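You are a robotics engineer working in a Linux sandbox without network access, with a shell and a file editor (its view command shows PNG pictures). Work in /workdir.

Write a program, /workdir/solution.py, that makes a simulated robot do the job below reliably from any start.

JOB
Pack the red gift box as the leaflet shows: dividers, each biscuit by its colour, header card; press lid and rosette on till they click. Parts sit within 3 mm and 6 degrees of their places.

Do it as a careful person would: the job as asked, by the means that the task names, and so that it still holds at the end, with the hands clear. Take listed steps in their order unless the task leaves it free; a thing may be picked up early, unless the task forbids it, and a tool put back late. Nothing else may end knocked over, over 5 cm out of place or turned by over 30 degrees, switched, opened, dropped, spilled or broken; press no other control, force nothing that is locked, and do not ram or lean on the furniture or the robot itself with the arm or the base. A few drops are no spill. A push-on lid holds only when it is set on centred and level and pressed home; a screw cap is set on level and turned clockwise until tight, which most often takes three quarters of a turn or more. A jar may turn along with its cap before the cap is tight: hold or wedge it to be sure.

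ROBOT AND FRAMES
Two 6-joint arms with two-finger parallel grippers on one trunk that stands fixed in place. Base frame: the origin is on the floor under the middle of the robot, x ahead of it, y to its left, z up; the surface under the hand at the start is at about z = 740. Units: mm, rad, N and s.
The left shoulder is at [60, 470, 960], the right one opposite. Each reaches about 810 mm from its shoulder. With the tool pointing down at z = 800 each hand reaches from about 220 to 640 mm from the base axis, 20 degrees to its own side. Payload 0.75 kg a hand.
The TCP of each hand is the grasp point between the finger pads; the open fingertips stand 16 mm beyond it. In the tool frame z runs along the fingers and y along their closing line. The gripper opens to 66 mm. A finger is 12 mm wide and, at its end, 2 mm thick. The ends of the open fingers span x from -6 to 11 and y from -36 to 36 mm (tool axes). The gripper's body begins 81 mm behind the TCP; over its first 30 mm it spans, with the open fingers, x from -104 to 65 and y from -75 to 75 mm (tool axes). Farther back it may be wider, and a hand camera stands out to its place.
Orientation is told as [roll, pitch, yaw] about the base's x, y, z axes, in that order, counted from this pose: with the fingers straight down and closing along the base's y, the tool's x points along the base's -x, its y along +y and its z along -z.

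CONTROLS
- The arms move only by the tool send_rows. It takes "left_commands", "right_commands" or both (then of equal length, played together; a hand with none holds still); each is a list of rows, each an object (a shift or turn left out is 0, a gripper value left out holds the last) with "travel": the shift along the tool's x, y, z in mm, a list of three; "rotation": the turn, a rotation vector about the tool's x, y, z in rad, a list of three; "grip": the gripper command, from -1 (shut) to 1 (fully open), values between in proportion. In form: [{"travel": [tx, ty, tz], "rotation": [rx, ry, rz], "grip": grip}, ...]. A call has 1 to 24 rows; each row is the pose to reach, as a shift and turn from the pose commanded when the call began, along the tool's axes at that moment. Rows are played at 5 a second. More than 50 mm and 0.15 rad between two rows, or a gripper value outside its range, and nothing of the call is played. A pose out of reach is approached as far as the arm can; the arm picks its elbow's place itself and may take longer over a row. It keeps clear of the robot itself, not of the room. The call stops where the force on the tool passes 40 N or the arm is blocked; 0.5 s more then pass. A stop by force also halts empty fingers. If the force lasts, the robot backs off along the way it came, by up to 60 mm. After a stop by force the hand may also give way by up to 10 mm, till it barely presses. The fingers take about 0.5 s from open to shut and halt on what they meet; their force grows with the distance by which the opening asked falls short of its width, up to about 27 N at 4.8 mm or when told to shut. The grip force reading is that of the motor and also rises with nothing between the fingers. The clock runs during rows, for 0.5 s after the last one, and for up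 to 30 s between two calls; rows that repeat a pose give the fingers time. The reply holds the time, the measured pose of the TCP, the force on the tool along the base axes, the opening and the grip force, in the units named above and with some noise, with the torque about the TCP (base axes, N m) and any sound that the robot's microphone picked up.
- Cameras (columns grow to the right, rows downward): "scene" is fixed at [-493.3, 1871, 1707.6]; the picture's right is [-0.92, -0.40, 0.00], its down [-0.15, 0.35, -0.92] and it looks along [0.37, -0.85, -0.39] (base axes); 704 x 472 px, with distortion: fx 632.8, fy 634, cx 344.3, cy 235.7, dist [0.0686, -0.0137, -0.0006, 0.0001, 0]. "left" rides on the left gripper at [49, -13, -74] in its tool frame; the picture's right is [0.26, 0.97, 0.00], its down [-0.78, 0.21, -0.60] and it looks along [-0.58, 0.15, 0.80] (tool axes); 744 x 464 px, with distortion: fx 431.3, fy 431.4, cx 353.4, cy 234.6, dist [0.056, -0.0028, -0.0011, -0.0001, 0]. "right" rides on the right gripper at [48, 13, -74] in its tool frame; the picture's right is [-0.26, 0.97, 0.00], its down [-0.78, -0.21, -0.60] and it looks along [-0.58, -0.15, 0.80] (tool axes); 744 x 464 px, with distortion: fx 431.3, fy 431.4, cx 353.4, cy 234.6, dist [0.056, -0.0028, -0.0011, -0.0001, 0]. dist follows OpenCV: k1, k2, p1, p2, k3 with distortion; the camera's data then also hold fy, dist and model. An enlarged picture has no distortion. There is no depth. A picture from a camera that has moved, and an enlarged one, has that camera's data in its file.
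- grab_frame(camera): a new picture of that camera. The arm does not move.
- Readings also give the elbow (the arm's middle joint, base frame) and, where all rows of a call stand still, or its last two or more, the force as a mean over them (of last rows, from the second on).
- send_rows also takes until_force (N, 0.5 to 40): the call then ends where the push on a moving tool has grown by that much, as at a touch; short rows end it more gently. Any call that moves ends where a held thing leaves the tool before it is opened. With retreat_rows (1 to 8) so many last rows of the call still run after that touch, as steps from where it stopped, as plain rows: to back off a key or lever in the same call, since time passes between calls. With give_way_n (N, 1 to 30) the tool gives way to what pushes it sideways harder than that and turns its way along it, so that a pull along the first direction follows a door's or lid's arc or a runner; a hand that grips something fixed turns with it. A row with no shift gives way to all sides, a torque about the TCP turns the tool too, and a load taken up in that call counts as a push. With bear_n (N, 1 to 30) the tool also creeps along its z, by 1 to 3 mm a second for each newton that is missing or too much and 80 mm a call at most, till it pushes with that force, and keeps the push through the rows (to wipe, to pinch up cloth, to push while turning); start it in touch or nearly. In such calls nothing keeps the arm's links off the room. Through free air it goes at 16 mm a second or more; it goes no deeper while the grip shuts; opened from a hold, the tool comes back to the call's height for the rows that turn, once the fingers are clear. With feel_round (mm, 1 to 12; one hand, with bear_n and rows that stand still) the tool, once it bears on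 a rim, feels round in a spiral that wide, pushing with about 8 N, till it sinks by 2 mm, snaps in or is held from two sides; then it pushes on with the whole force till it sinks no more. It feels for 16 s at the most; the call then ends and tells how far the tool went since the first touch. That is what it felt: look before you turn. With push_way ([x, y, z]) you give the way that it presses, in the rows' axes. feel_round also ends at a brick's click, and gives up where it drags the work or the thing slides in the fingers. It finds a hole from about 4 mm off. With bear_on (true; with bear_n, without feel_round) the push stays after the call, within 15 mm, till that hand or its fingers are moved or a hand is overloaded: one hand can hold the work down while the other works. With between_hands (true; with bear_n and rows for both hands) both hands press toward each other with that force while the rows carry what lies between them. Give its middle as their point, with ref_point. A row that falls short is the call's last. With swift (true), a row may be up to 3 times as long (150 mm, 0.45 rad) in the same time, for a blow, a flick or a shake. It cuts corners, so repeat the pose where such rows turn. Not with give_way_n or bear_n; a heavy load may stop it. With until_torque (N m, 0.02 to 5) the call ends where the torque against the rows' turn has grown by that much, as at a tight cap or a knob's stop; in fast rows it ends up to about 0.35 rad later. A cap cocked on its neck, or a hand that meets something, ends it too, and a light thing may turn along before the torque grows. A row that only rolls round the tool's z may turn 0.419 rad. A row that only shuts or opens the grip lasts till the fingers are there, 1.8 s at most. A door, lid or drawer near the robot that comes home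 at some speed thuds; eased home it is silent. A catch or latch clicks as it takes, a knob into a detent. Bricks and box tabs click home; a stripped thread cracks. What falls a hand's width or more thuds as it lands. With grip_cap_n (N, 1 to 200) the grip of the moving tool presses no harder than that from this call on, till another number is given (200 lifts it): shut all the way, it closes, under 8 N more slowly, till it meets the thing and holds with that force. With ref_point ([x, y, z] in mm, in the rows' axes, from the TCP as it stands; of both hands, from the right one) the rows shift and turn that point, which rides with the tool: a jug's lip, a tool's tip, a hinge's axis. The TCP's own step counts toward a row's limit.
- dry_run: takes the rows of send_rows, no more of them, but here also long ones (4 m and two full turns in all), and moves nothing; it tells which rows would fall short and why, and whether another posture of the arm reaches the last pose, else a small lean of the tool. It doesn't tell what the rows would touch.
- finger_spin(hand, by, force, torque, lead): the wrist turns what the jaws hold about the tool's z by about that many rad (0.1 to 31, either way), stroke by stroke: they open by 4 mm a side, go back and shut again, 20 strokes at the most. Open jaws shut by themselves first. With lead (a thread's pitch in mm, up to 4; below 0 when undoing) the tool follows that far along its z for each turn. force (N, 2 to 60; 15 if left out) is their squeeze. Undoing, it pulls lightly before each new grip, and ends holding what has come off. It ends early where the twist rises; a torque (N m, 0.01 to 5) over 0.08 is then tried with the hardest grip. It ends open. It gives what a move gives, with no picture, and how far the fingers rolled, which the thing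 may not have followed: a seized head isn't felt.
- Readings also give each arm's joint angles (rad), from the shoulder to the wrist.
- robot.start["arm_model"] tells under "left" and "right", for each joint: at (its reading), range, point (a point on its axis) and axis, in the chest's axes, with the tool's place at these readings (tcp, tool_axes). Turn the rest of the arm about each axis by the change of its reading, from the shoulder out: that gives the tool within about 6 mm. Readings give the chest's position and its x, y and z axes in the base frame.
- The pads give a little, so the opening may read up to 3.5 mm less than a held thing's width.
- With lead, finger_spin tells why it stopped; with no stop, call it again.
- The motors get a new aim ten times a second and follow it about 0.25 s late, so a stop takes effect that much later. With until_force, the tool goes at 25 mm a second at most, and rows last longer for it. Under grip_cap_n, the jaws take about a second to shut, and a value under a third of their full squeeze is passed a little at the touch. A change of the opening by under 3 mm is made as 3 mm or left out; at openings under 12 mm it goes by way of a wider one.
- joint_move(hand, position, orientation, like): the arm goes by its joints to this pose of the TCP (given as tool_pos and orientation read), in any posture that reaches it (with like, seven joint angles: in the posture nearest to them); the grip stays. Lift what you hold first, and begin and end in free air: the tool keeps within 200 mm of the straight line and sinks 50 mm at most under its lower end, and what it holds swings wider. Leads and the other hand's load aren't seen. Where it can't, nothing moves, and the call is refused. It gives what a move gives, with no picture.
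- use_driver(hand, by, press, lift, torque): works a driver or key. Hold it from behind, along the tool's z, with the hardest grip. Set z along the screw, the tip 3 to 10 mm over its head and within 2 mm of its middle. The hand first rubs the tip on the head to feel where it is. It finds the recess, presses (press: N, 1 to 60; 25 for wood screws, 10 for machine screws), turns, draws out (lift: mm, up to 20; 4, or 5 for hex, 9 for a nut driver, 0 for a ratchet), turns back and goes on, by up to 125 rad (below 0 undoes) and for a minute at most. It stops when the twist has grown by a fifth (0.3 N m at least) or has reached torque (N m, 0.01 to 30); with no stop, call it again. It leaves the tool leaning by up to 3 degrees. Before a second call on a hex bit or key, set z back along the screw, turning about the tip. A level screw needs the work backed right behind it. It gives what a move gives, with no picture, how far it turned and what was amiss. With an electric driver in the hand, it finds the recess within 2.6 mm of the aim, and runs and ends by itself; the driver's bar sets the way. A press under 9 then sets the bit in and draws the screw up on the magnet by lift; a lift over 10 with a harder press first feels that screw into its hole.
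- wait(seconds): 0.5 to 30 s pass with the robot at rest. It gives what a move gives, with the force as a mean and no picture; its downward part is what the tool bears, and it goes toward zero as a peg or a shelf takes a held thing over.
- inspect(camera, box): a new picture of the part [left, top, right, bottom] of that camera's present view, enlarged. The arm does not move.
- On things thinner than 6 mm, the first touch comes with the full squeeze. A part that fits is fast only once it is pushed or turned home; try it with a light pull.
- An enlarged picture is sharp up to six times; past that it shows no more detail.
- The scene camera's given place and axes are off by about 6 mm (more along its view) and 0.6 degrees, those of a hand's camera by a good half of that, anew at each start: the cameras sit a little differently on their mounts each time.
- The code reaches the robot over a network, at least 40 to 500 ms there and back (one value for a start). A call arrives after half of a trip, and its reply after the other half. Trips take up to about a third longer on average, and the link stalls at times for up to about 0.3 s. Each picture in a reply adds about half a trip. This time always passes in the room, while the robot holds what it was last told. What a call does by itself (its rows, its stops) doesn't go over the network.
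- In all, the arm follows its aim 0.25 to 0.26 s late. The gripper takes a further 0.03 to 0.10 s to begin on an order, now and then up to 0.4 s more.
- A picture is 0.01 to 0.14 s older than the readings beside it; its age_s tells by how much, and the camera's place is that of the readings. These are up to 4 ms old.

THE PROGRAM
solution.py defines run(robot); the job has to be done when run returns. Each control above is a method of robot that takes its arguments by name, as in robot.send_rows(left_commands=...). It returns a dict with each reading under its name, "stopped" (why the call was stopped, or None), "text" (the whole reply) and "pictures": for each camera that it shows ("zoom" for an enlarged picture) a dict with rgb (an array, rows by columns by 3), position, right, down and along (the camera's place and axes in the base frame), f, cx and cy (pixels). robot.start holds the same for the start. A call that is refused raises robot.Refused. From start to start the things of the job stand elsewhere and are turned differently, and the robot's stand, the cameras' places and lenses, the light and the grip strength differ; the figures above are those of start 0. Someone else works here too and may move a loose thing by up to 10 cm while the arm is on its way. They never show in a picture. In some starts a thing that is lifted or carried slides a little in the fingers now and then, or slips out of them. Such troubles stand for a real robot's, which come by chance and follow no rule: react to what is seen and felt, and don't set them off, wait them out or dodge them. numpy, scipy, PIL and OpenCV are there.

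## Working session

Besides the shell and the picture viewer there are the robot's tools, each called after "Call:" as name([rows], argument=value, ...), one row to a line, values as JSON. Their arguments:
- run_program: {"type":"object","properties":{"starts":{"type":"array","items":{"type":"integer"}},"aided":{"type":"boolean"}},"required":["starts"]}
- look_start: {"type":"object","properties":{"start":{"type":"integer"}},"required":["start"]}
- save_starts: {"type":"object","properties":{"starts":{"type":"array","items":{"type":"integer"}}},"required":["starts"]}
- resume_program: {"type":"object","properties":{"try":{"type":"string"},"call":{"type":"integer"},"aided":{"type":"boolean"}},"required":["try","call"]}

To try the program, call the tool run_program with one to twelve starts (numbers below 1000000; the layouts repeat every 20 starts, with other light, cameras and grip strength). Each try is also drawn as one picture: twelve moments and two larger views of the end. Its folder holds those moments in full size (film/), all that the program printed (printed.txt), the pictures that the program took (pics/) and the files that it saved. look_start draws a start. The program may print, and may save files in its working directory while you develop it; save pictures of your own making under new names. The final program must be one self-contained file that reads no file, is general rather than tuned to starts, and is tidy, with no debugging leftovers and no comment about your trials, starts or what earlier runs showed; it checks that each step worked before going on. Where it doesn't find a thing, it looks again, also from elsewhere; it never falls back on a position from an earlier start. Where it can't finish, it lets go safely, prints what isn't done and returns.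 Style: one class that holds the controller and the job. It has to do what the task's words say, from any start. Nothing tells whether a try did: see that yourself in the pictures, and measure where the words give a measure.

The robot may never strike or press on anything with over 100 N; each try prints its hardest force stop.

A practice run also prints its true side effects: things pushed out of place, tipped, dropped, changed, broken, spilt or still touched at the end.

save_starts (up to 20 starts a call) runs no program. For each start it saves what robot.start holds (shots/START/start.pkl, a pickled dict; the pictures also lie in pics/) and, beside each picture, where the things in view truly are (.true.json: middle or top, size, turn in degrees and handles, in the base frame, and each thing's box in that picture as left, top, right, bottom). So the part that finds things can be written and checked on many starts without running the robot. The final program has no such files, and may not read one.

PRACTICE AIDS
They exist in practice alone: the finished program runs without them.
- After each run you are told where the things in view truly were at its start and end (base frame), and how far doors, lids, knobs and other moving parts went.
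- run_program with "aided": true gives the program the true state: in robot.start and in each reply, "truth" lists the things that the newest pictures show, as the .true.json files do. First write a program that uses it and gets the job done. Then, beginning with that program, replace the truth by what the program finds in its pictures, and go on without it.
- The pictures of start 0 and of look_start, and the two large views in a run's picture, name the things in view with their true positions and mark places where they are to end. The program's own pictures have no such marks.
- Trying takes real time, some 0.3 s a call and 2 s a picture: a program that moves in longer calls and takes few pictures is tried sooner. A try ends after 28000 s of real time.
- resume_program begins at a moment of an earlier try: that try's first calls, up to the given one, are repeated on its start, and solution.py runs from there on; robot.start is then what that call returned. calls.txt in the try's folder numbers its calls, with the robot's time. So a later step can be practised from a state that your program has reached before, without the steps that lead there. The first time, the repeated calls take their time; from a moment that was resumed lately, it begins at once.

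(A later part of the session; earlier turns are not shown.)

```bash
cd /workdir && wc -l src/*.py tmp/hooks.py && cat src/geo.py src/things.py src/arm.py
```

```text
  126 src/arm.py
   83 src/geo.py
  408 src/job1.py
  121 src/job2.py
  281 src/job3.py
  105 src/job4.py
    4 src/job5.py
  321 src/things.py
  266 src/vis.py
  138 tmp/hooks.py
 1853 total
import functools
import itertools
from types import SimpleNamespace as Record

import cv2
import numpy as np
from scipy.spatial.distance import cdist
from scipy.spatial.transform import Rotation

X, Y, Z = np.eye(3)
DOWN = np.diag([-1.0, 1.0, -1.0])


# ---------------------------------------------------------------- poses

def turn(vector):
    """Rotation matrix of a rotation vector."""
    return cv2.Rodrigues(np.asarray(vector, float))[0]


def about(axis, angle):
    return turn(np.multiply(axis, angle))


def turn_vector(matrix):
    return Rotation.from_matrix(matrix[:3, :3]).as_rotvec()


def pose(place=(0, 0, 0), axes=np.eye(3)):
    result = np.eye(4)
    result[:3, :3] = axes
    result[:3, 3] = place
    return result


def twist(six):
    """Pose made of a shift and a rotation vector."""
    return pose(six[:3], turn(six[3:6]))


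def six_of(frame):
    return np.r_[frame[:3, 3], turn_vector(frame)]


def small_twist(frame):
    return np.r_[frame[:3, 3], frame[2, 1], frame[0, 2], frame[1, 0]]


def inverse(frame):
    return pose(-frame[:3, 3] @ frame[:3, :3], frame[:3, :3].T)


def carry(frame, points):
    return np.asarray(points, float) @ frame[:3, :3].T + frame[:3, 3]


def unit(vectors):
    vectors = np.asarray(vectors, float)
    return vectors / np.maximum(np.linalg.norm(vectors, axis=-1, keepdims=True), 1e-9)


def shifted(frame, shift):
    return pose(frame[:3, 3] + shift, frame[:3, :3])


def blend(first, second, share):
    """The pose that lies this share of the way from the first to the second."""
    axes = turn(share * turn_vector(second[:3, :3] @ first[:3, :3].T)) @ first[:3, :3]
    return pose(first[:3, 3] + share * (second[:3, 3] - first[:3, 3]), axes)


def difference(frame, other):
    """Shift and turn, in base axes, that take the other pose to this one."""
    return np.r_[frame[:3, 3] - other[:3, 3], turn_vector(frame[:3, :3] @ other[:3, :3].T)]


def yaw_of(frame):
    return np.arctan2(frame[1, 0] - frame[0, 1], frame[0, 0] + frame[1, 1])


def hand_axes(yaw, tilt=0.0):
    """The fingers point down, then swing forward by the tilt, away from the hand's camera."""
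    return about(Z, yaw) @ about(Y, -tilt) @ DOWN


# ---------------------------------------------------------------- the things

TABLE = 740.0
TABLE_TOP = (490.0, 0.0), (290.0, 620.0)
WORKPLACE = 238.0, 600.0
CELL = 1.5
GLANCING = 0.6
LEAFLET = Record(half_width=210.0, length=300.0, lean=0.525)
ICINGS = {"brown": is_brown, "pink": is_pink, "green": is_green, "white": is_white}
ICING_EDGES = {colour: white_edge if test is is_white else icing_edge(test) for colour, test in ICINGS.items()}
CARD_FRAME = 33.65, 31.7
KNOB = 16.5
BISCUIT_RINGS = [(12.4, 2.5, 5.8), (11.5, -1.4, 6.7)]
ROSETTE_RINGS = [(18.3, 0.0, 3.4), (12.0, 7.0, 3.4), (9.0, -10.0, 3.4)]
BOX = Record(half=(74.1, 98.2), height=36.5, wall=3.0, floor=4.0, pitch=48.0, pocket=87.3, pocket_top=20.5)


def finger_outline(gap):
    """Edges of both fingers in the tool's frame."""
    def outline(eye):
        edges = []
        for side in (1, -1):
            def at(x, y, z):
                return x, side * (gap / 2 + y), z
            if side * eye[1] < gap / 2 - 4:
                edges.append(line(at(-1.98, 0.13, 14), at(-19.40, 4.98, -34), -X, dark_edge, spacing=2.0))
                edges.append(line(at(0, -0.07, 16), at(7, -0.07, 16), Z, dark_edge, spacing=1.0))
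            edges.append(line(at(9.07, 2.59, 14), at(14.64, 14.86, -14), X, dark_edge, spacing=1.5))
        return edges
    return outline


def box_outline(eye):
    """The box's silhouette, without the pocket and without the foot of a wall that is seen at a glancing angle."""
    half_x, half_y = BOX.half
    edges = prism(eye, rectangle(half_x - 1, half_y - 1), Z, 1.5, BOX.height - 1, red_edge, bevel=1.0, trim=3.0)
    for edge in edges:
        points, rays = edge.points, eye - edge.points
        outward = np.sum(rays * edge.outward * (1, 1, 0), 1)
        thin(edge, ((points[:, 0] < half_x - 3) | (np.abs(points[:, 1]) > 44))
             & ((points[:, 2] > 2) | (outward > GLANCING * rays[:, 2])))
    return edges


def divider_outline(thing, eye):
    """In the rack only the upper part shows; in the box, or from the divider's own plane, only the top."""
    _, length, height = thing.kind.half
    corners = [(0, length, -height), (0, length, height), (0, -length, height), (0, -length, -height)]
    edges = prism(eye, corners, X, -1.2, 1.2, yellow_edge, spacing=2.5, trim=2.0)
    edgewise = abs(eye[0]) < 0.25 * np.linalg.norm(eye)
    lowest = height - 1 if thing.packed or thing.lodged or edgewise else -height - 1 if thing.arm else -8
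    for edge in edges:
        thin(edge, edge.points[:, 2] > lowest)
    return edges


def card_outline(thing, eye):
    """Both edges of the frame that is printed on the face in view; in its stand or pocket, only the upper part."""
    face = np.sign(eye[0])
    corners = [np.array((face, y * CARD_FRAME[0], z * CARD_FRAME[1])) for y, z in ((1, -1), (1, 1), (-1, 1), (-1, -1))]
    edges, lowest = [], -35 if thing.arm and not thing.lodged else -14
    for start, end in zip(corners, corners[1:] + corners[:1]):
        way = unit(end - start)
        for outward in (np.cross(way, X), np.cross(X, way)):
            edges.append(line(start + 2 * way + 0.5 * outward, end - 2 * way + 0.5 * outward, outward, ink_edge, spacing=2.0))
    for edge in edges:
        thin(edge, (edge.points[:, 2] > lowest) & (abs(eye[0]) > 0.25 * np.linalg.norm(eye)))
    return edges


def biscuit_outline(thing, eye):
    """In the box, the lower half is lost in shadow."""
    return turned(eye, BISCUIT_RINGS[:1 if thing.packed else 2], ICING_EDGES[thing.colour], 0.8)


def lid_outline(thing, eye):
    rim = prism(eye, rectangle(*thing.kind.half[:2]), Z, -thing.kind.rest, 0.0, clear_edge, spacing=4.0, trim=6.0)
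    return rim + turned(eye, [(8.0, 1.0, 1.0), (8.0, KNOB - 1.3, 1.0)], red_edge)


def rosette_outline(thing, eye):
    return turned(eye, ROSETTE_RINGS, yellow_edge, 0.8)


# ---------------------------------------------------------------- maps of the table

def colours_at(view, points):
    """The colours that a picture shows at these points, and where they count."""
    seen = carry(inverse(view.camera), points)
    pixels = np.clip(project(view, seen), -100, 2000)
    return sample(view.rgb, pixels), (seen[..., 2] > 20) & (sample(view.free, pixels) > 0.99)


def level_grid(area, height, cell=CELL):
    """Points over an area, given as its middle and half its size: rows run along y, columns along x."""
    xs, ys = (middle + np.arange(-half, half + cell / 2, cell) for middle, half in zip(*area))
    return np.stack(np.broadcast_arrays(xs[None], ys[:, None], TABLE + height), -1)


def plan_view(view, points):
    """The picture laid on a level grid. It counts where the camera looks down on it steeply enough."""
    rgb, counts = colours_at(view, points)
    rays = view.camera[:3, 3] - points
    return rgb, counts & (np.hypot(rays[..., 0], rays[..., 1]) < 1.7 * rays[..., 2])


def blobs(views, area, heights, test):
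    """Patches that pass the test at all these heights in nearly all pictures: each one's pose, length and width."""
    mask = True
    for height in heights:
        points, votes, seen = level_grid(area, height), 0, 0
        for view in views:
            rgb, counts = plan_view(view, points)
            votes, seen = votes + (grow(test(rgb) & counts, 3) & counts), seen + counts
        mask = mask & (votes > 0.7 * seen)
    mask = cv2.morphologyEx(mask.astype(np.uint8), cv2.MORPH_CLOSE, np.ones((4, 4), np.uint8))
    for contour in cv2.findContours(mask, cv2.RETR_EXTERNAL, cv2.CHAIN_APPROX_SIMPLE)[0]:
        middle, size, angle = cv2.minAreaRect(contour)
        yaw = np.radians(angle - 90 * (size[0] > size[1]))
        place = points[0, 0] + CELL * np.r_[middle, 0] - (CELL / 2, CELL / 2, 0)
        yield pose(place, about(Z, (yaw + np.pi / 2) % np.pi - np.pi / 2)), CELL * max(size), CELL * min(size)


def edge_field(view, points):
    """Edges of a plan view as complex numbers that turn twice as fast as their normals, and where they count."""
    rgb, counts = plan_view(view, points)
    smooth = cv2.GaussianBlur(np.log(rgb + 20), (0, 0), 0.8)
    slope = cv2.Sobel(smooth, -1, 1, 0) + 1j * cv2.Sobel(smooth, -1, 0, 1)
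    counts = ~grow(~counts, 3)
    return counts * np.sum(slope ** 2, -1) / (np.sum(np.abs(slope) ** 2, -1) + 0.25 ** 2), counts


def bare_spots(views, area, radius):
    """Places round which the pictures show a plain surface, nearest to the robot's middle line first."""
    points = level_grid(area, 2.0)
    field, seen = (sum(layers) for layers in zip(*(edge_field(view, points) for view in views)))
    plain = sum(is_white(rgb) & counts for rgb, counts in (plan_view(view, points) for view in views)) > 0
    plain &= (seen > 0) & (np.abs(field) < 0.3 * seen)
    room = CELL * cv2.distanceTransform(np.pad(plain, 1).astype(np.uint8), cv2.DIST_L2, 5)[1:-1, 1:-1]
    return sorted(points[::12, ::12][room[::12, ::12] > radius], key=lambda point: point[0] + 1.5 * abs(point[1]))


def spot_box(views):
    """Where a red rectangle of the box's size fits best: its pose, and how well it fits."""
    cell, evidence = 5.0, 0.0
    points = level_grid(TABLE_TOP, 25.0, cell)
    for view in views:
        rgb, counts = colours_at(view, points)
        evidence = evidence + counts * np.where(is_red(rgb), 1.0, -1.0)
    evidence = np.clip(evidence, -1, 1).astype(np.float32)
    grid = np.stack(np.meshgrid(*[np.arange(-30, 31) * cell] * 2), -1)
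    best = (-np.inf, None)
    for yaw in np.radians(np.arange(-88, 90, 4)):
        beyond = np.max(np.abs(grid @ about(Z, yaw)[:2, :2]) - BOX.half, -1)
        kernel = np.select([beyond < 3, beyond < 25], [1.0, -0.5], 0.0).astype(np.float32)
        score = cv2.filter2D(np.maximum(evidence, 0), -1, kernel, borderType=cv2.BORDER_CONSTANT) \
            + cv2.filter2D(np.minimum(evidence, 0), -1, np.maximum(kernel, 0) / 2, borderType=cv2.BORDER_CONSTANT)
        at = np.unravel_index(score.argmax(), score.shape)
        best = max(best, (score[at] / np.sum(kernel > 0) - 0.02 * abs(yaw), pose((*points[at][:2], TABLE), about(Z, yaw))),
                   key=lambda entry: entry[0])
    return best[::-1]


def spot_leaflet(views, box):
    """The leaflet's pose: that of the leaning plane behind the box on which the pictures agree about the print."""
    grid = np.stack(np.broadcast_arrays(0.0, np.arange(-400.0, 401, 5)[None], np.arange(15.0, 170, 5)[:, None]), -1)

    def inks(frame, points):
        shown = [colours_at(view, carry(frame, points)) for view in views]
        counts = np.array([counts for _, counts in shown])
        ink = np.array([np.clip(redness(rgb), 0, 0.3) for rgb, _ in shown])
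        mean = np.sum(ink * counts, 0) / np.maximum(counts.sum(0), 1)
        return mean, np.sum(np.abs(ink - mean) * counts, 0) / np.maximum(counts.sum(0), 1)

    frames = [box @ pose((behind, 0, 0), about(Z, yaw) @ about(Y, LEAFLET.lean))
              for behind in np.arange(100, 200, 6) for yaw in np.radians(np.arange(-9, 10, 3))]
    frame = min(frames, key=lambda frame: inks(frame, grid[:, 55:-55])[1].mean())
    mean, spread = inks(frame, grid)
    printed = np.convolve(np.maximum(mean - 2 * spread, 0).sum(0), np.ones(int(2 * LEAFLET.half_width / 5) - 6), "same")
    return frame @ pose((0, np.mean(grid[0, printed > 0.99 * printed.max(), 1]), 0))


def spot_dividers(views, area, kind):
    for frame, length, width in blobs(views, area, (kind.rest + kind.half[2] - 3, kind.rest - 2), is_yellow):
        if abs(length - 2 * kind.half[1]) < 22 and width < 28:
            yield frame, None


def spot_card(views, area, kind):
    """The card is found by its wooden stand and by the cream that rises over it."""
    cream = [frame[:2, 3] for frame, length, _ in blobs(views, area, (kind.rest - 8, kind.rest + 26), is_cream) if length > 40]
    for frame, length, width in blobs(views, area, [8.0], is_wood):
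        if 44 < length < 80 and 10 < width < 42 and any(np.linalg.norm(place - frame[:2, 3]) < 25 for place in cream):
            yield frame, None


def spot_rosette(views, area, kind):
    for frame, length, width in blobs(views, area, [kind.rest], is_yellow):
        if 38 < width and length < 68:
            yield pose(frame[:3, 3]), None


def spot_lid(views, area, kind):
    """The lid is found by its knob; its yaw is that at which its rim lies on the most edges."""
    for frame, length, width in blobs(views, area, [kind.rest + 7], is_red):
        if 10 < width < 23 and length < 36:
            points = level_grid((frame[:2, 3], (132, 132)), kind.rest - 2)
            field, counts = (sum(layers) for layers in zip(*(edge_field(view, points) for view in views)))
            field = field / np.maximum(counts, 1)
            rim = prism(1e4 * Z, rectangle(*kind.half[:2]), Z, 0, 0, None)
            on_rim, normals = (np.vstack([getattr(edge, key) for edge in rim]) @ (1, 1j, 0) for key in ("points", "outward"))

            def score(yaw):
                cells = np.outer((0.98, 1.0, 1.02), on_rim) * np.exp(1j * yaw) / CELL + len(points) // 2 * (1 + 1j)
                found = field[np.rint(cells.imag).astype(int), np.rint(cells.real).astype(int)]
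                return np.mean(np.max(np.real(found * np.conj(normals * np.exp(1j * yaw)) ** 2), 0))

            yaw = max(np.radians(np.arange(-90, 90)), key=score)
            if score(yaw) > 0.1:
                yield pose(frame[:3, 3], about(Z, yaw)), None


def spot_biscuits(views, area, kind):
    """Biscuits are found by their round edges, outside and at the hole, and named by their icing."""
    points = level_grid(area, kind.rest + 1)
    steps = np.arange(-16, 17) * CELL
    offsets = steps[None] + 1j * steps[:, None]
    outer, inner = (np.exp(-((np.abs(offsets) - radius) / 2) ** 2) for radius in (18.8, 4.5))
    rims, double = 0.8 * outer / outer.sum() + 0.2 * inner / inner.sum(), np.exp(2j * np.angle(offsets))
    field, seen = (sum(layers) for layers in zip(*(edge_field(view, points) for view in views)))
    field = field / np.maximum(seen, 1)
    kernels = [rims * double * (1 + np.cos(np.angle(double) - way)) for way in np.radians([0, 90, 180, 270])]
    score = np.min([sum(cv2.filter2D(np.array(part(field), float), -1, part(kernel)) for part in (np.real, np.imag))
                    for kernel in kernels], 0)
    peaks = (score == cv2.dilate(score, np.ones((31, 31)))) & (score > 0.3)
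    icing = (11 * circle(48) + 5 * Z)[None]
    for place in points[peaks][np.argsort(-score[peaks])]:
        rgb = np.vstack([rgb[counts] for rgb, counts in (plan_view(view, place + icing) for view in views)])
        for colour, test in ICINGS.items():
            if len(rgb) and np.mean(test(rgb)) > 0.6:
                yield pose(place), colour


# ---------------------------------------------------------------- kinds of parts

def grasps(height, offsets, tilts, yaws):
    """Poses of the fingertips in a part's frame, each with what speaks against it."""
    return [(pose((0, offset, height), hand_axes(yaw, tilt)), 3 * tilt ** 2 + (offset / 70) ** 2)
            for offset, tilt, yaw in itertools.product(offsets, tilts, yaws)]


HALF_TURNS = 0.0, np.pi
DIAGONALS = np.radians([45, 135, -45, -135])
ALL_ROUND = np.radians(np.arange(0, 360, 15))
TILTS = 0.0, 0.15, 0.3, 0.45, 0.6, 0.75

# A part's frame lies at its middle, z up, and a flat part's x is its normal; the lid's lies at the foot of its knob.
#   rest: height of that frame over the table where the part is laid out
#   loose, gripped, seated: doubt about its pose there, in the fingers and in its place
#   taken, set: turns about z that change nothing where it is taken and where it is set
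#   width, opening, parting, squeeze: for the fingers
#   entry: height over its place at which it begins to enter
#   stages: for each stage of the way in, the height aimed at, the height to get under, and how it is rocked along x and y
#   astray: how far off it may be on that way
LONG = Record(name="long divider", half=(1.0, 95.0, 14.0), rest=22.0, outline=divider_outline, spot=spot_dividers,
              loose=(5, 1, 0.7, 0.004, 0.015, 0.03), gripped=(3, 0.15, 3, 0.002, 0.06, 0.002),
              seated=(0.6, 0.3, 3, 0.03, 0.03, 0.006), taken=HALF_TURNS, set=HALF_TURNS,
              grasps=grasps(0.0, (24, -24, -62, -72), (-0.3, -0.15, *TILTS), [np.pi / 2]),
              width=2.0, opening=13.0, parting=13.0, squeeze=200,
              entry=34.0, stages=((29, 31.3, 0, 0.6), (20, 23, 1.3, 0), (0, 3, 0, 0)), astray=(3, 3, 12, 0.12, 0.08, 0.03))
SHORT = Record(**{**vars(LONG), "name": "short divider", "half": (1.0, 70.5, 14.0),
                  "grasps": grasps(0.0, (0, 4, -40, -45), (-0.3, -0.15, *TILTS), [np.pi / 2])})
BISCUIT = Record(name="biscuit", half=(18.5, 18.5, 8.0), rest=12.0, outline=biscuit_outline, spot=spot_biscuits,
                 loose=(6, 6, 0.3, 1e-3, 1e-3, 1e-3), gripped=(3, 0.3, 1.5, 1e-3, 1e-3, 1e-3),
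                 seated=(3, 3, 0.1, 1e-3, 1e-3, 1e-3), taken=ALL_ROUND, set=DIAGONALS,
                 grasps=grasps(-1.0, [0], TILTS, [0]), width=37.0, opening=52.0, parting=42.0, squeeze=4, entry=34.0)
CARD = Record(name="card", half=(1.0, 37.0, 35.0), rest=43.0, outline=card_outline, spot=spot_card,
              loose=(8, 4, 0.7, 0.004, 0.04, 0.06), gripped=LONG.gripped,
              seated=(1.5, 1, 4, 0.03, 0.08, 0.01), taken=HALF_TURNS, set=HALF_TURNS,
              grasps=grasps(19.0, (0, -12, -22), (*TILTS, 0.9), [np.pi / 2]),
              width=2.0, opening=16.0, parting=16.0, squeeze=200,
              entry=17.0, stages=((9, 12.5, 1.3, 0.6), (0, 3, 0, 0)), astray=(3, 3, 8, 0.1, 0.08, 0.05))
LID = Record(name="lid", half=(77.5, 101.5, 9.0), rest=9.0, outline=lid_outline, spot=spot_lid,
             loose=(5, 5, 0.6, 0.003, 0.003, 0.03), gripped=(1.5, 0.4, 2, 0.02, 0.04, 0.02),
             seated=(0.7, 0.7, 1, 0.003, 0.003, 0.005), taken=HALF_TURNS, set=HALF_TURNS,
             grasps=grasps(4.0, [0], TILTS, ALL_ROUND[:12]), width=18.0, opening=34.0, parting=34.0, squeeze=200,
             entry=9.0, stages=((-4, 5, 0, 0),), astray=(3.0, 3.0, 4.0, 0.03, 0.03, 0.03))
ROSETTE = Record(name="rosette", half=(22.0, 22.0, 13.0), rest=13.0, outline=rosette_outline, spot=spot_rosette,
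                 loose=(6, 6, 0.6, 0.01, 0.01, 0.01), gripped=(3, 1.0, 2, 0.02, 0.06, 0.01),
                 seated=(1, 1, 3, 0.02, 0.02, 0.01), taken=ALL_ROUND, set=ALL_ROUND,
                 grasps=grasps(-4.0, [0], TILTS, [0]), width=43.0, opening=60.0, parting=56.0, squeeze=20,
                 entry=17.0, stages=((-3, 8, 0, 0),), astray=(3.0, 3.0, 8.0, 0.1, 0.1, np.pi))
DIVIDERS = LONG, SHORT
FLAT = LONG, SHORT, CARD
KINDS = LONG, SHORT, LID, ROSETTE, CARD, BISCUIT
BISCUIT_GAP = 35.0
CARD_LEANS = 0.12, 0.24, 0.36

# The leaflet's rows of biscuits from near to far, each from left to right.
ROWS = ("brown", "pink", "green", "white"), ("pink", "green", "white", "brown"), ("green", "white", "brown", "pink")


def leaned(place, angle):
    """The card's place in the box's frame, turned about the card's foot so that its top comes towards the box."""
    foot = carry(place, -CARD.half[2] * Z)
    return pose(foot) @ pose(axes=about(Y, -angle)) @ pose(-foot) @ place


def leaflet_steps():
    """The parts in the leaflet's order, each with its place in the box's frame."""
    def step(kind, x, y, z, yaw=0.0, colour=None):
        return Record(kind=kind, colour=colour, place=pose((x, y, z), about(Z, yaw)), thing=None)

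    pitch, floor, lid = BOX.pitch, BOX.floor, BOX.height + 1
    return [*(step(LONG, side * pitch / 2, 0, floor + LONG.half[2]) for side in (1, -1)),
            *(step(SHORT, 0, side * pitch, floor + SHORT.half[2], np.pi / 2) for side in (1, 0, -1)),
            *(step(BISCUIT, (i - 1) * pitch, (1.5 - k) * pitch, floor + BISCUIT.half[2], colour=colour)
              for i, row in enumerate(ROWS) for k, colour in enumerate(row)),
            step(CARD, BOX.pocket, 0, floor + CARD.half[2]), step(LID, 0, 0, lid), step(ROSETTE, 0, 0, lid + ROSETTE.rest)]


# ---------------------------------------------------------------- the arms

JOINTS = [0, 1, 3, 4, 5, 6]
WRIST_REACH = 603.0
SPARE = 0.07
FRICTION = np.array([0.003, 0.0195, 0.0075, 0.003, 0.004, 0.004])
SAG = np.array([-4.8e-5, -2.0e-5])


def read_pose(reply, name):
    axes = Rotation.from_euler("xyz", reply[name + "_orientation"]).as_matrix() @ DOWN
    return pose(reply[name + "_tool_pos"], axes)


def make_arm(start, name, first):
    """An arm's links and its state; its calibration begins at this index of the belief."""
    model = start["arm_model"][name]
    _, shoulder, _, elbow, _, wrist, _ = np.array(model["point"])
    chest = pose(start["chest position"], Rotation.from_matrix(np.transpose(start["chest axes"])).as_matrix())
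    upper, outward = elbow - shoulder, unit((wrist - shoulder) * (1, 1, 0))
    lens = make_view(start["pictures"][name])
    return Record(name=name, side=np.sign(shoulder[1]), base=chest @ pose(shoulder), upper=np.linalg.norm(upper),
                  fore=np.linalg.norm(wrist - elbow), hand=np.linalg.norm(model["tcp"] - wrist),
                  bend=np.arctan2(upper @ outward, upper[2]) - model["at"][1], limits=np.array(model["range"])[JOINTS],
                  offsets=slice(first, first + 6), shift=slice(first + 6, first + 9),
                  mounting=slice(first + 9, first + 15), flex=slice(first + 15, first + 21),
                  mount=inverse(read_pose(start, name)) @ lens.read, lens=lens,
                  lead=np.array([FRICTION, -FRICTION]), aim=None, joints=None, gap=None, held=None,
                  stopped=True, parked=False, balance=np.ones(3))


def forward(arm, joints):
    """The tool's pose as it is read at these joint angles."""
    upper, fore = joints[1] + arm.bend, joints[1] + joints[2]
    waist = about(Z, joints[0])
    axes = waist @ about(Y, fore) @ about(Z, joints[3]) @ about(Y, joints[4]) @ about(Z, joints[5])
    wrist = waist @ (arm.upper * np.array([np.sin(upper), 0, np.cos(upper)])
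                     + arm.fore * np.array([np.sin(fore), 0, np.cos(fore)]))
    return arm.base @ pose(wrist + arm.hand * axes[:, 2], axes)


def backward(arm, tool, reach=np.inf):
    """The joint angles at which this pose is read, or None beyond the reach."""
    local = inverse(arm.base) @ tool
    wrist = local[:3, 3] - arm.hand * local[:3, 2]
    span = np.linalg.norm(wrist)
    if not 150 < span <= reach:
        return None
    waist, polar = np.arctan2(wrist[1], wrist[0]), np.arccos(wrist[2] / span)
    upper = polar - np.arccos(min(1.0, (arm.upper ** 2 + span ** 2 - arm.fore ** 2) / (2 * arm.upper * span)))
    fore = polar + np.arccos(min(1.0, (arm.fore ** 2 + span ** 2 - arm.upper ** 2) / (2 * arm.fore * span)))
    rest = (about(Z, waist) @ about(Y, fore)).T @ local[:3, :3]
    return np.array([waist, upper - arm.bend, fore - upper + arm.bend, np.arctan2(rest[1, 2], rest[0, 2]),
                     np.arccos(np.clip(rest[2, 2], -1, 1)), np.arctan2(rest[2, 1], -rest[2, 0])])


def jacobian(arm, joints):
    """Shift and turn of the tool, in base axes, for each joint."""
    tool = forward(arm, joints)
    return np.column_stack([difference(forward(arm, joints + step), tool) / 1e-5 for step in 1e-5 * np.eye(6)])


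def sag(arm, joints):
    """How far the command stands from a joint that rests in the middle of its friction."""
    tool = forward(arm, joints)
    radius = np.linalg.norm((tool[:3, 3] - 120 * tool[:3, 2] - arm.base[:3, 3])[:2])
    levers = np.array([radius, radius - arm.upper * np.sin(joints[1] + arm.bend)])
    return np.r_[0, SAG * levers, 0, 0, 0]


# ---------------------------------------------------------------- room for the hands

def wire(*corners, spacing=14.0):
    """Points along the lines that join these corners."""
    corners = np.array(corners, float)
    return np.vstack([np.linspace(a, b, int(np.linalg.norm(b - a) / spacing) + 2)[:-1]
                      for a, b in zip(corners, corners[1:])] + [corners[-1:]])


def hand_points(gap):
    """Points on the fingers, the rail, the housing and the camera, in the tool's frame."""
    half = gap / 2
    side = np.vstack([wire((-1, half + 2, 16), (-7, half + 9, 0), (-29, half + 27, -48), spacing=3.0),
                      wire((9, half + 2, 16), (12, half + 9, 0), (17, half + 18, -20), (28, half + 27, -45), spacing=3.0),
                      wire((-1, half, 16), (-29, half + 3, -48)), wire((9, half, 16), (28, half + 3, -45)),
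                      wire((-25, 0, -68), (-25, 77, -68), (25, 77, -68), (25, 0, -68)),
                      wire((-25, 0, -104), (-25, 77, -104), (25, 77, -104), (25, 0, -104), spacing=25.0),
                      wire((-85, 23, -85), (-108, 23, -97), (-106, 23, -135), spacing=25.0),
                      [(52, 8, -62), (52, 23, -62), (66, 8, -76), (66, 23, -76), (28, 28, -200), (-28, 28, -200)]])
    return np.vstack([side, side * (1, -1, 1)])


def arm_points(arm, joints):
    """A few points on the hand and the forearm."""
    tool = forward(arm, joints)
    polar = joints[1] + arm.bend
    elbow = carry(arm.base, about(Z, joints[0]) @ (arm.upper * np.array([np.sin(polar), 0, np.cos(polar)])))
    hand = carry(tool, [(0, 30, 10), (0, -30, 10), (0, 45, -40), (0, -45, -40), (0, 65, -85), (0, -65, -85),
                        (0, 0, -85), (45, 0, -75), (-45, 0, -110), (-90, 0, -110), (0, 0, -145)])
    return np.vstack([hand, wire(tool[:3, 3] - arm.hand * tool[:3, 2], elbow, spacing=50.0)])


def block(frame, half, middle=(0, 0, 0)):
    return inverse(frame @ pose(middle)), np.array(half, float)


def clearance(points, blocks):
    """Least distance of the points from the blocks; below zero inside one."""
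    least = np.inf
    for into, half in blocks:
        beyond = np.abs(carry(into, points)) - half
        least = min(least, np.min(np.linalg.norm(np.maximum(beyond, 0), axis=1) + np.minimum(beyond.max(1), 0)))
    return least


def crossed(eye, points, blocks, reach):
    """Whether the lines of sight to the points pass through a block, up to reach mm behind the points."""
    hit = np.zeros(len(points), bool)
    for into, half in blocks:
        start = carry(into, eye)
        way = carry(into, points) - start + 1e-6
        near, far = np.sort([(-half - start) / way, (half - start) / way], 0)
        hit |= np.maximum(near.max(1), 0) < np.minimum(far.min(1), 1 + reach / np.linalg.norm(way, axis=1))
    return hit
```

```bash
cd /workdir && cat src/vis.py
```

```text
# ---------------------------------------------------------------- pictures

def make_view(picture, balance=(1.0, 1.0, 1.0)):
    """A picture without distortion, with its camera's data."""
    rgb = np.minimum(np.asarray(picture["rgb"], np.float32) * np.float32(balance), np.float32(255 * min(balance)))
    focal, centre = float(picture["f"]), np.array([picture["cx"], picture["cy"]], float)
    if "dist" in picture:
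        given = np.array([[focal, 0, centre[0]], [0, picture["fy"], centre[1]], [0, 0, 1]])
        wanted = np.array([[focal, 0, centre[0]], [0, focal, centre[1]], [0, 0, 1]])
        rgb = cv2.undistort(rgb, given, np.asarray(picture["dist"], float), None, wanted)
    axes = Rotation.from_matrix(np.column_stack([picture[k] for k in ("right", "down", "along")]))
    return Record(rgb=rgb, free=free_of_robot(rgb), focal=focal, centre=centre,
                  read=pose(picture["position"], axes.as_matrix()))


def free_of_robot(rgb):
    """One where the picture shows neither its own margin nor a large dark patch, else zero."""
    _, labels, stats, _ = cv2.connectedComponentsWithStats(is_robot(rgb).astype(np.uint8))
    large = (labels > 0) & (stats[:, cv2.CC_STAT_AREA] > 1500)[labels]
    return np.pad(~grow(large, 5)[2:-2, 2:-2], 2).astype(np.float32)


def grow(mask, size):
    return cv2.dilate(mask.astype(np.uint8), np.ones((size, size), np.uint8)) > 0


def white_balance(rgb):
    """Gains that make the table, the commonest light and pale surface, grey."""
    top = rgb.max(-1)
    pale = rgb[(top > 110) & (top < 248) & (rgb.min(-1) > 0.65 * top)]
    return np.median(pale.mean(1, keepdims=True) / pale, 0) if len(pale) > 2000 else np.ones(3)


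def project(view, points):
    """Pixels of points that are given in the camera's frame."""
    return view.centre + view.focal * points[..., :2] / np.maximum(points[..., 2:], 1.0)


def sample(image, pixels):
    pixels = np.asarray(pixels, np.float32)
    if not pixels.size:
        return np.zeros(pixels.shape[:2] + image.shape[2:], np.float32)
    return cv2.remap(image, pixels[..., 0], pixels[..., 1], cv2.INTER_LINEAR, borderMode=cv2.BORDER_CONSTANT)


def redness(rgb):
    return (rgb[..., 0] - np.maximum(rgb[..., 1], rgb[..., 2])) / (rgb[..., 0] + 25.0)


def yellowness(rgb):
    return (rgb[..., 1] - rgb[..., 2]) / (rgb[..., 1] + 25.0)


def paleness(rgb):
    return rgb.min(-1) / (rgb.max(-1) + 1.0)


def is_robot(rgb):
    top = rgb.max(-1)
    return (top < 85) & (top - rgb.min(-1) < 0.3 * top + 12)


def is_red(rgb):
    return (redness(rgb) > 0.36) & (yellowness(rgb) < 0.15)


def is_yellow(rgb):
    return (yellowness(rgb) > np.maximum(0.19, 0.12 + 1.1 * redness(rgb))) & (redness(rgb) > -0.03)


def is_wood(rgb):
    return (redness(rgb) > 0.1) & (redness(rgb) < 0.26) & (yellowness(rgb) > 0.16) & (yellowness(rgb) < 0.45)


def is_cream(rgb):
    return (yellowness(rgb) > 0.04) & (paleness(rgb) > 0.62)


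def is_pink(rgb):
    return (yellowness(rgb) < -0.11) & (rgb[..., 0] > 1.12 * rgb[..., 1] + 5) & (redness(rgb) < 0.33)


def is_green(rgb):
    return rgb[..., 1] > 1.1 * np.maximum(rgb[..., 0], rgb[..., 2]) + 4


def is_brown(rgb):
    return (redness(rgb) > 0.19) & (redness(rgb) < 0.42) & (yellowness(rgb) > 0.04) & (yellowness(rgb) < 0.26)


def is_white(rgb):
    return (paleness(rgb) > 0.84) & (rgb.max(-1) > 85)


def red_edge(inside, outside):
    return (redness(inside) > 0.25) & (yellowness(inside) < 0.15) & (redness(inside) > redness(outside) + 0.2) \
        & (outside[..., 1] > inside[..., 1] + 15) & ~is_robot(outside) & ~is_yellow(outside)


def yellow_edge(inside, outside):
    """Near the box, yellow takes on some of its red."""
    tinted = (yellowness(inside) > 0.2) & is_red(outside)
    return (is_yellow(inside) | tinted) & (yellowness(inside) > yellowness(outside) + 0.09) & ~is_robot(outside)


def ink_edge(inside, outside):
    return (redness(inside) > redness(outside) + 0.08) & (redness(outside) < 0.2) & (yellowness(outside) > 0.03)


def clear_edge(inside, outside):
    return (inside.sum(-1) < outside.sum(-1)) & ~is_robot(inside)


def icing_edge(test):
    return lambda inside, outside: test(inside) & ~is_robot(outside) & ~test(outside)


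def white_edge(inside, outside):
    """In the box, white takes on some of its colours."""
    tinted = (paleness(inside) > 0.6) & (paleness(inside) > paleness(outside) + 0.2)
    return (is_white(inside) | tinted) & ~is_robot(inside) & ~is_robot(outside)


def dark_edge(inside, outside):
    return is_robot(inside) & (outside.sum(-1) > 1.5 * inside.sum(-1) + 40)


# ---------------------------------------------------------------- outlines

def line(start, end, outward, test, bevel=0.0, spacing=3.0):
    """Points on a straight edge, with its direction, its outer side and the test of its colours."""
    start, end = np.asarray(start, float), np.asarray(end, float)
    count = max(2, int(np.linalg.norm(end - start) / spacing))
    points = start + np.outer((np.arange(count) + 0.5) / count, end - start)
    return Record(points=points, along=np.tile(unit(end - start), (count, 1)),
                  outward=np.tile(np.asarray(outward, float), (count, 1)), test=test, bevel=bevel, rough=0.0)


def circle(count):
    angles = np.linspace(0, 2 * np.pi, count, endpoint=False)
    return np.column_stack([np.cos(angles), np.sin(angles), np.zeros(count)])


def turned(eye, rings, test, rough=0.0):
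    """Silhouette of a body that is round about z, give or take rough mm. Each ring has a radius, a height and a rounding."""
    edges, rings = [], np.array(rings, float)
    for outward in np.split(circle(72), 8):
        wide, deep = rings[:, :1] - outward @ eye, eye[2] - rings[:, 1:2]
        radius, height, bevel = rings[np.argmax(np.arctan2(wide, deep) + rings[:, 2:] / np.hypot(wide, deep), 0)].T
        edges.append(Record(points=radius[:, None] * outward + np.outer(height, Z), along=np.cross(Z, outward),
                            outward=outward, test=test, bevel=bevel.mean(), rough=rough))
    return edges


def thin(edge, keep):
    edge.points, edge.along, edge.outward = edge.points[keep], edge.along[keep], edge.outward[keep]


def prism(eye, corners, axis, low, high, test, bevel=0.0, spacing=3.0, trim=0.0, ends=(True, True)):
    """Silhouette of a polygon, counter-clockwise about the axis, that is drawn out along that axis."""
    corners = np.asarray(corners, float)
    following = np.roll(corners, -1, 0)
    normals = unit(np.cross(following - corners, axis))
    facing = np.sum(normals * (eye - corners), 1) > 0
    edges = []
    for i, (start, end, normal) in enumerate(zip(corners, following, normals)):
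        cut = unit(end - start) * trim
        for level, sign, wanted in ((low, -1, ends[0]), (high, 1, ends[1])):
            if wanted and (sign * (eye @ axis - level) > 0) != facing[i]:
                edges.append(line(start + cut + level * axis, end - cut + level * axis,
                                  normal + sign * axis, test, bevel, spacing))
        if facing[i] != facing[i - 1] and high - low > 10:
            edges.append(line(start + (low + trim) * axis, start + (high - trim) * axis,
                              normal + normals[i - 1], test, bevel, spacing))
    return edges


def rectangle(half_x, half_y, middle_x=0.0):
    return [(middle_x + sx * half_x, sy * half_y, 0) for sx, sy in ((1, -1), (1, 1), (-1, 1), (-1, -1))]


# ---------------------------------------------------------------- fitting outlines to pictures

def find_edges(view, edges, placed, reach):
    """Looks across each expected edge point, up to reach mm, for a step between the right colours."""
    points, along, outward = (np.vstack([getattr(e, key) for e in edges]) for key in ("points", "along", "outward"))
    group = np.concatenate([np.full(len(e.points), i) for i, e in enumerate(edges)])
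    bevel, rough = np.array([(e.bevel, e.rough) for e in edges])[group].T
    seen = carry(placed, points)
    scale = view.focal / max(np.median(np.r_[seen[:, 2], placed[2, 3]]), 60.0)
    width = float(np.clip(scale * max(reach, 2.5 * rough.max(initial=0)), 2.0, 70.0))
    pixels = project(view, seen)
    tangent = unit(project(view, carry(placed, points + 0.1 * along)) - pixels)
    normal = tangent[:, ::-1] * (1, -1)
    normal *= np.sign(np.sum(normal * (project(view, carry(placed, points + 0.1 * outward)) - pixels), 1))[:, None]
    pixels = pixels + normal * (bevel * view.focal / np.maximum(seen[:, 2], 1.0))[:, None]
    size = np.array(view.rgb.shape[1::-1])
    shown = (seen[:, 2] > 25) & np.all((pixels > 4) & (pixels < size - 5), 1)
    margin = 5
    steps = np.arange(-2 * int(np.ceil(width)) - margin, 2 * int(np.ceil(width)) + margin + 1) * 0.5
    across = np.clip(pixels, -100, 2000)[:, None] + steps[None, :, None] * normal[:, None]
    profile = sum(sample(view.rgb, across + k * tangent[:, None]) for k in (-1.5, -0.5, 0.5, 1.5)) / 4
    slope = np.linalg.norm(profile[:, 4:] + profile[:, 3:-1] - profile[:, 1:-3] - profile[:, :-4], axis=2) / 2
    before, here, after = (slope[:, margin - 2 + k:slope.shape[1] - margin + 2 + k] for k in (-1, 0, 1))
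    inside, outside = profile[:, :-2 * margin], profile[:, 2 * margin:]
    near_inside = profile[:, 2:-2 * margin + 2]
    good = (here >= before) & (here > after) & (here > 5) & shown[:, None]
    good &= np.all((across > 1) & (across < size - 2), 2)[:, 2 * margin:]
    for test in {e.test for e in edges}:
        rows = np.isin(group, [i for i, e in enumerate(edges) if e.test is test])
        good[rows] &= test(inside[rows], outside[rows]) | test(near_inside[rows], outside[rows])
    offsets = steps[margin:-margin]
    score = np.where(good, here / (1 + (offsets / width) ** 2), 0)
    best = score.argmax(1)
    rows = np.flatnonzero(score.max(1) > 0)
    a, b, c = (s[rows, best[rows]] for s in (before, here, after))
    offset = offsets[best[rows]] + 0.25 * (a - c) / np.minimum(a - 2 * b + c, -1e-6)
    facing = np.column_stack([np.ones(len(points)), np.minimum(outward ** 2, 1)])
    return Record(points=points[rows], normal=normal[rows], bevel=bevel[rows], group=group[rows], width=width,
                  pixels=pixels[rows] + offset[:, None] * normal[rows], rough=scale * rough[rows],
                  facing=facing[rows], expected=(shown & ~is_robot(outside[:, len(offsets) // 2])) @ facing)


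def misses(view, match, placed):
    """By how many pixels the edges that were found lie outside the outline, and how that changes with its pose."""
    seen = carry(placed, match.points)
    error = np.sum((match.pixels - project(view, seen)) * match.normal, 1) - match.bevel * view.focal / seen[:, 2]
    depth = np.sum(match.normal * seen[:, :2], 1) + match.bevel
    slope = np.column_stack([-match.normal, depth / seen[:, 2]]) * view.focal / seen[:, 2:]
    return error, np.hstack([slope, np.cross(seen, slope)])


def fit(layout, mean, doubt, reaches, start=None):
    """Finds the unknowns that lay outlines on pictures.

    layout(unknowns) lists (view, outline, the outline's pose in that camera's frame). The unknowns are
    expected about the mean with the covariance doubt; reaches are the search widths in mm, round by round.
    For each outline the result counts the points expected and hit: all of them, and those that face x, y and z.
    """
    root, count = np.linalg.cholesky(doubt), len(mean)
    state = np.zeros(count) if start is None else np.linalg.solve(root, start - mean)
    information, items = np.eye(count), layout(mean + root @ state)
    for index, reach in enumerate(reaches):
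        if index == 0 or reach > 4:
            nearby = [layout(mean + root @ (state + step)) for step in 1e-3 * np.eye(count)]
            motions = [np.column_stack([small_twist(near[i][2] @ inverse(placed)) / 1e-3 for near in nearby])
                       for i, (_, _, placed) in enumerate(items)]
        matches = [find_edges(view, outline(inverse(placed)[:3, 3]), placed, reach) for view, outline, placed in items]
        for share in (0.6, 0.3, 0.15):
            information, pull = np.eye(count), state.copy()
            for (view, _, placed), match, motion in zip(items, matches, motions):
                error, slope = misses(view, match, placed)
                scale = np.maximum(max(share * match.width, 0.6), 2 * match.rough)
                crowd = 1 + np.bincount(match.group)[match.group] / 4.0
                weight = 1 / (1 + (error / scale) ** 2) ** 2 / (crowd * np.maximum(0.25, 0.3 * scale) ** 2)
                slope = slope @ motion
                information += slope.T @ (slope * weight[:, None])
                pull += slope.T @ (weight * error)
            state = state - np.linalg.solve(information, pull)
            items = layout(mean + root @ state)
    errors = [misses(view, match, placed)[0] for (view, _, placed), match in zip(items, matches)]
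    hits = np.array([(np.abs(error) < max(1.2, 0.4 * match.width) + match.rough) @ match.facing
                     for error, match in zip(errors, matches)])
    return Record(values=mean + root @ state, doubt=root @ np.linalg.solve(information, root.T), items=items,
                  matches=matches, errors=errors, hits=hits, expected=np.array([m.expected for m in matches]),
                  strain=float(state @ state))
```

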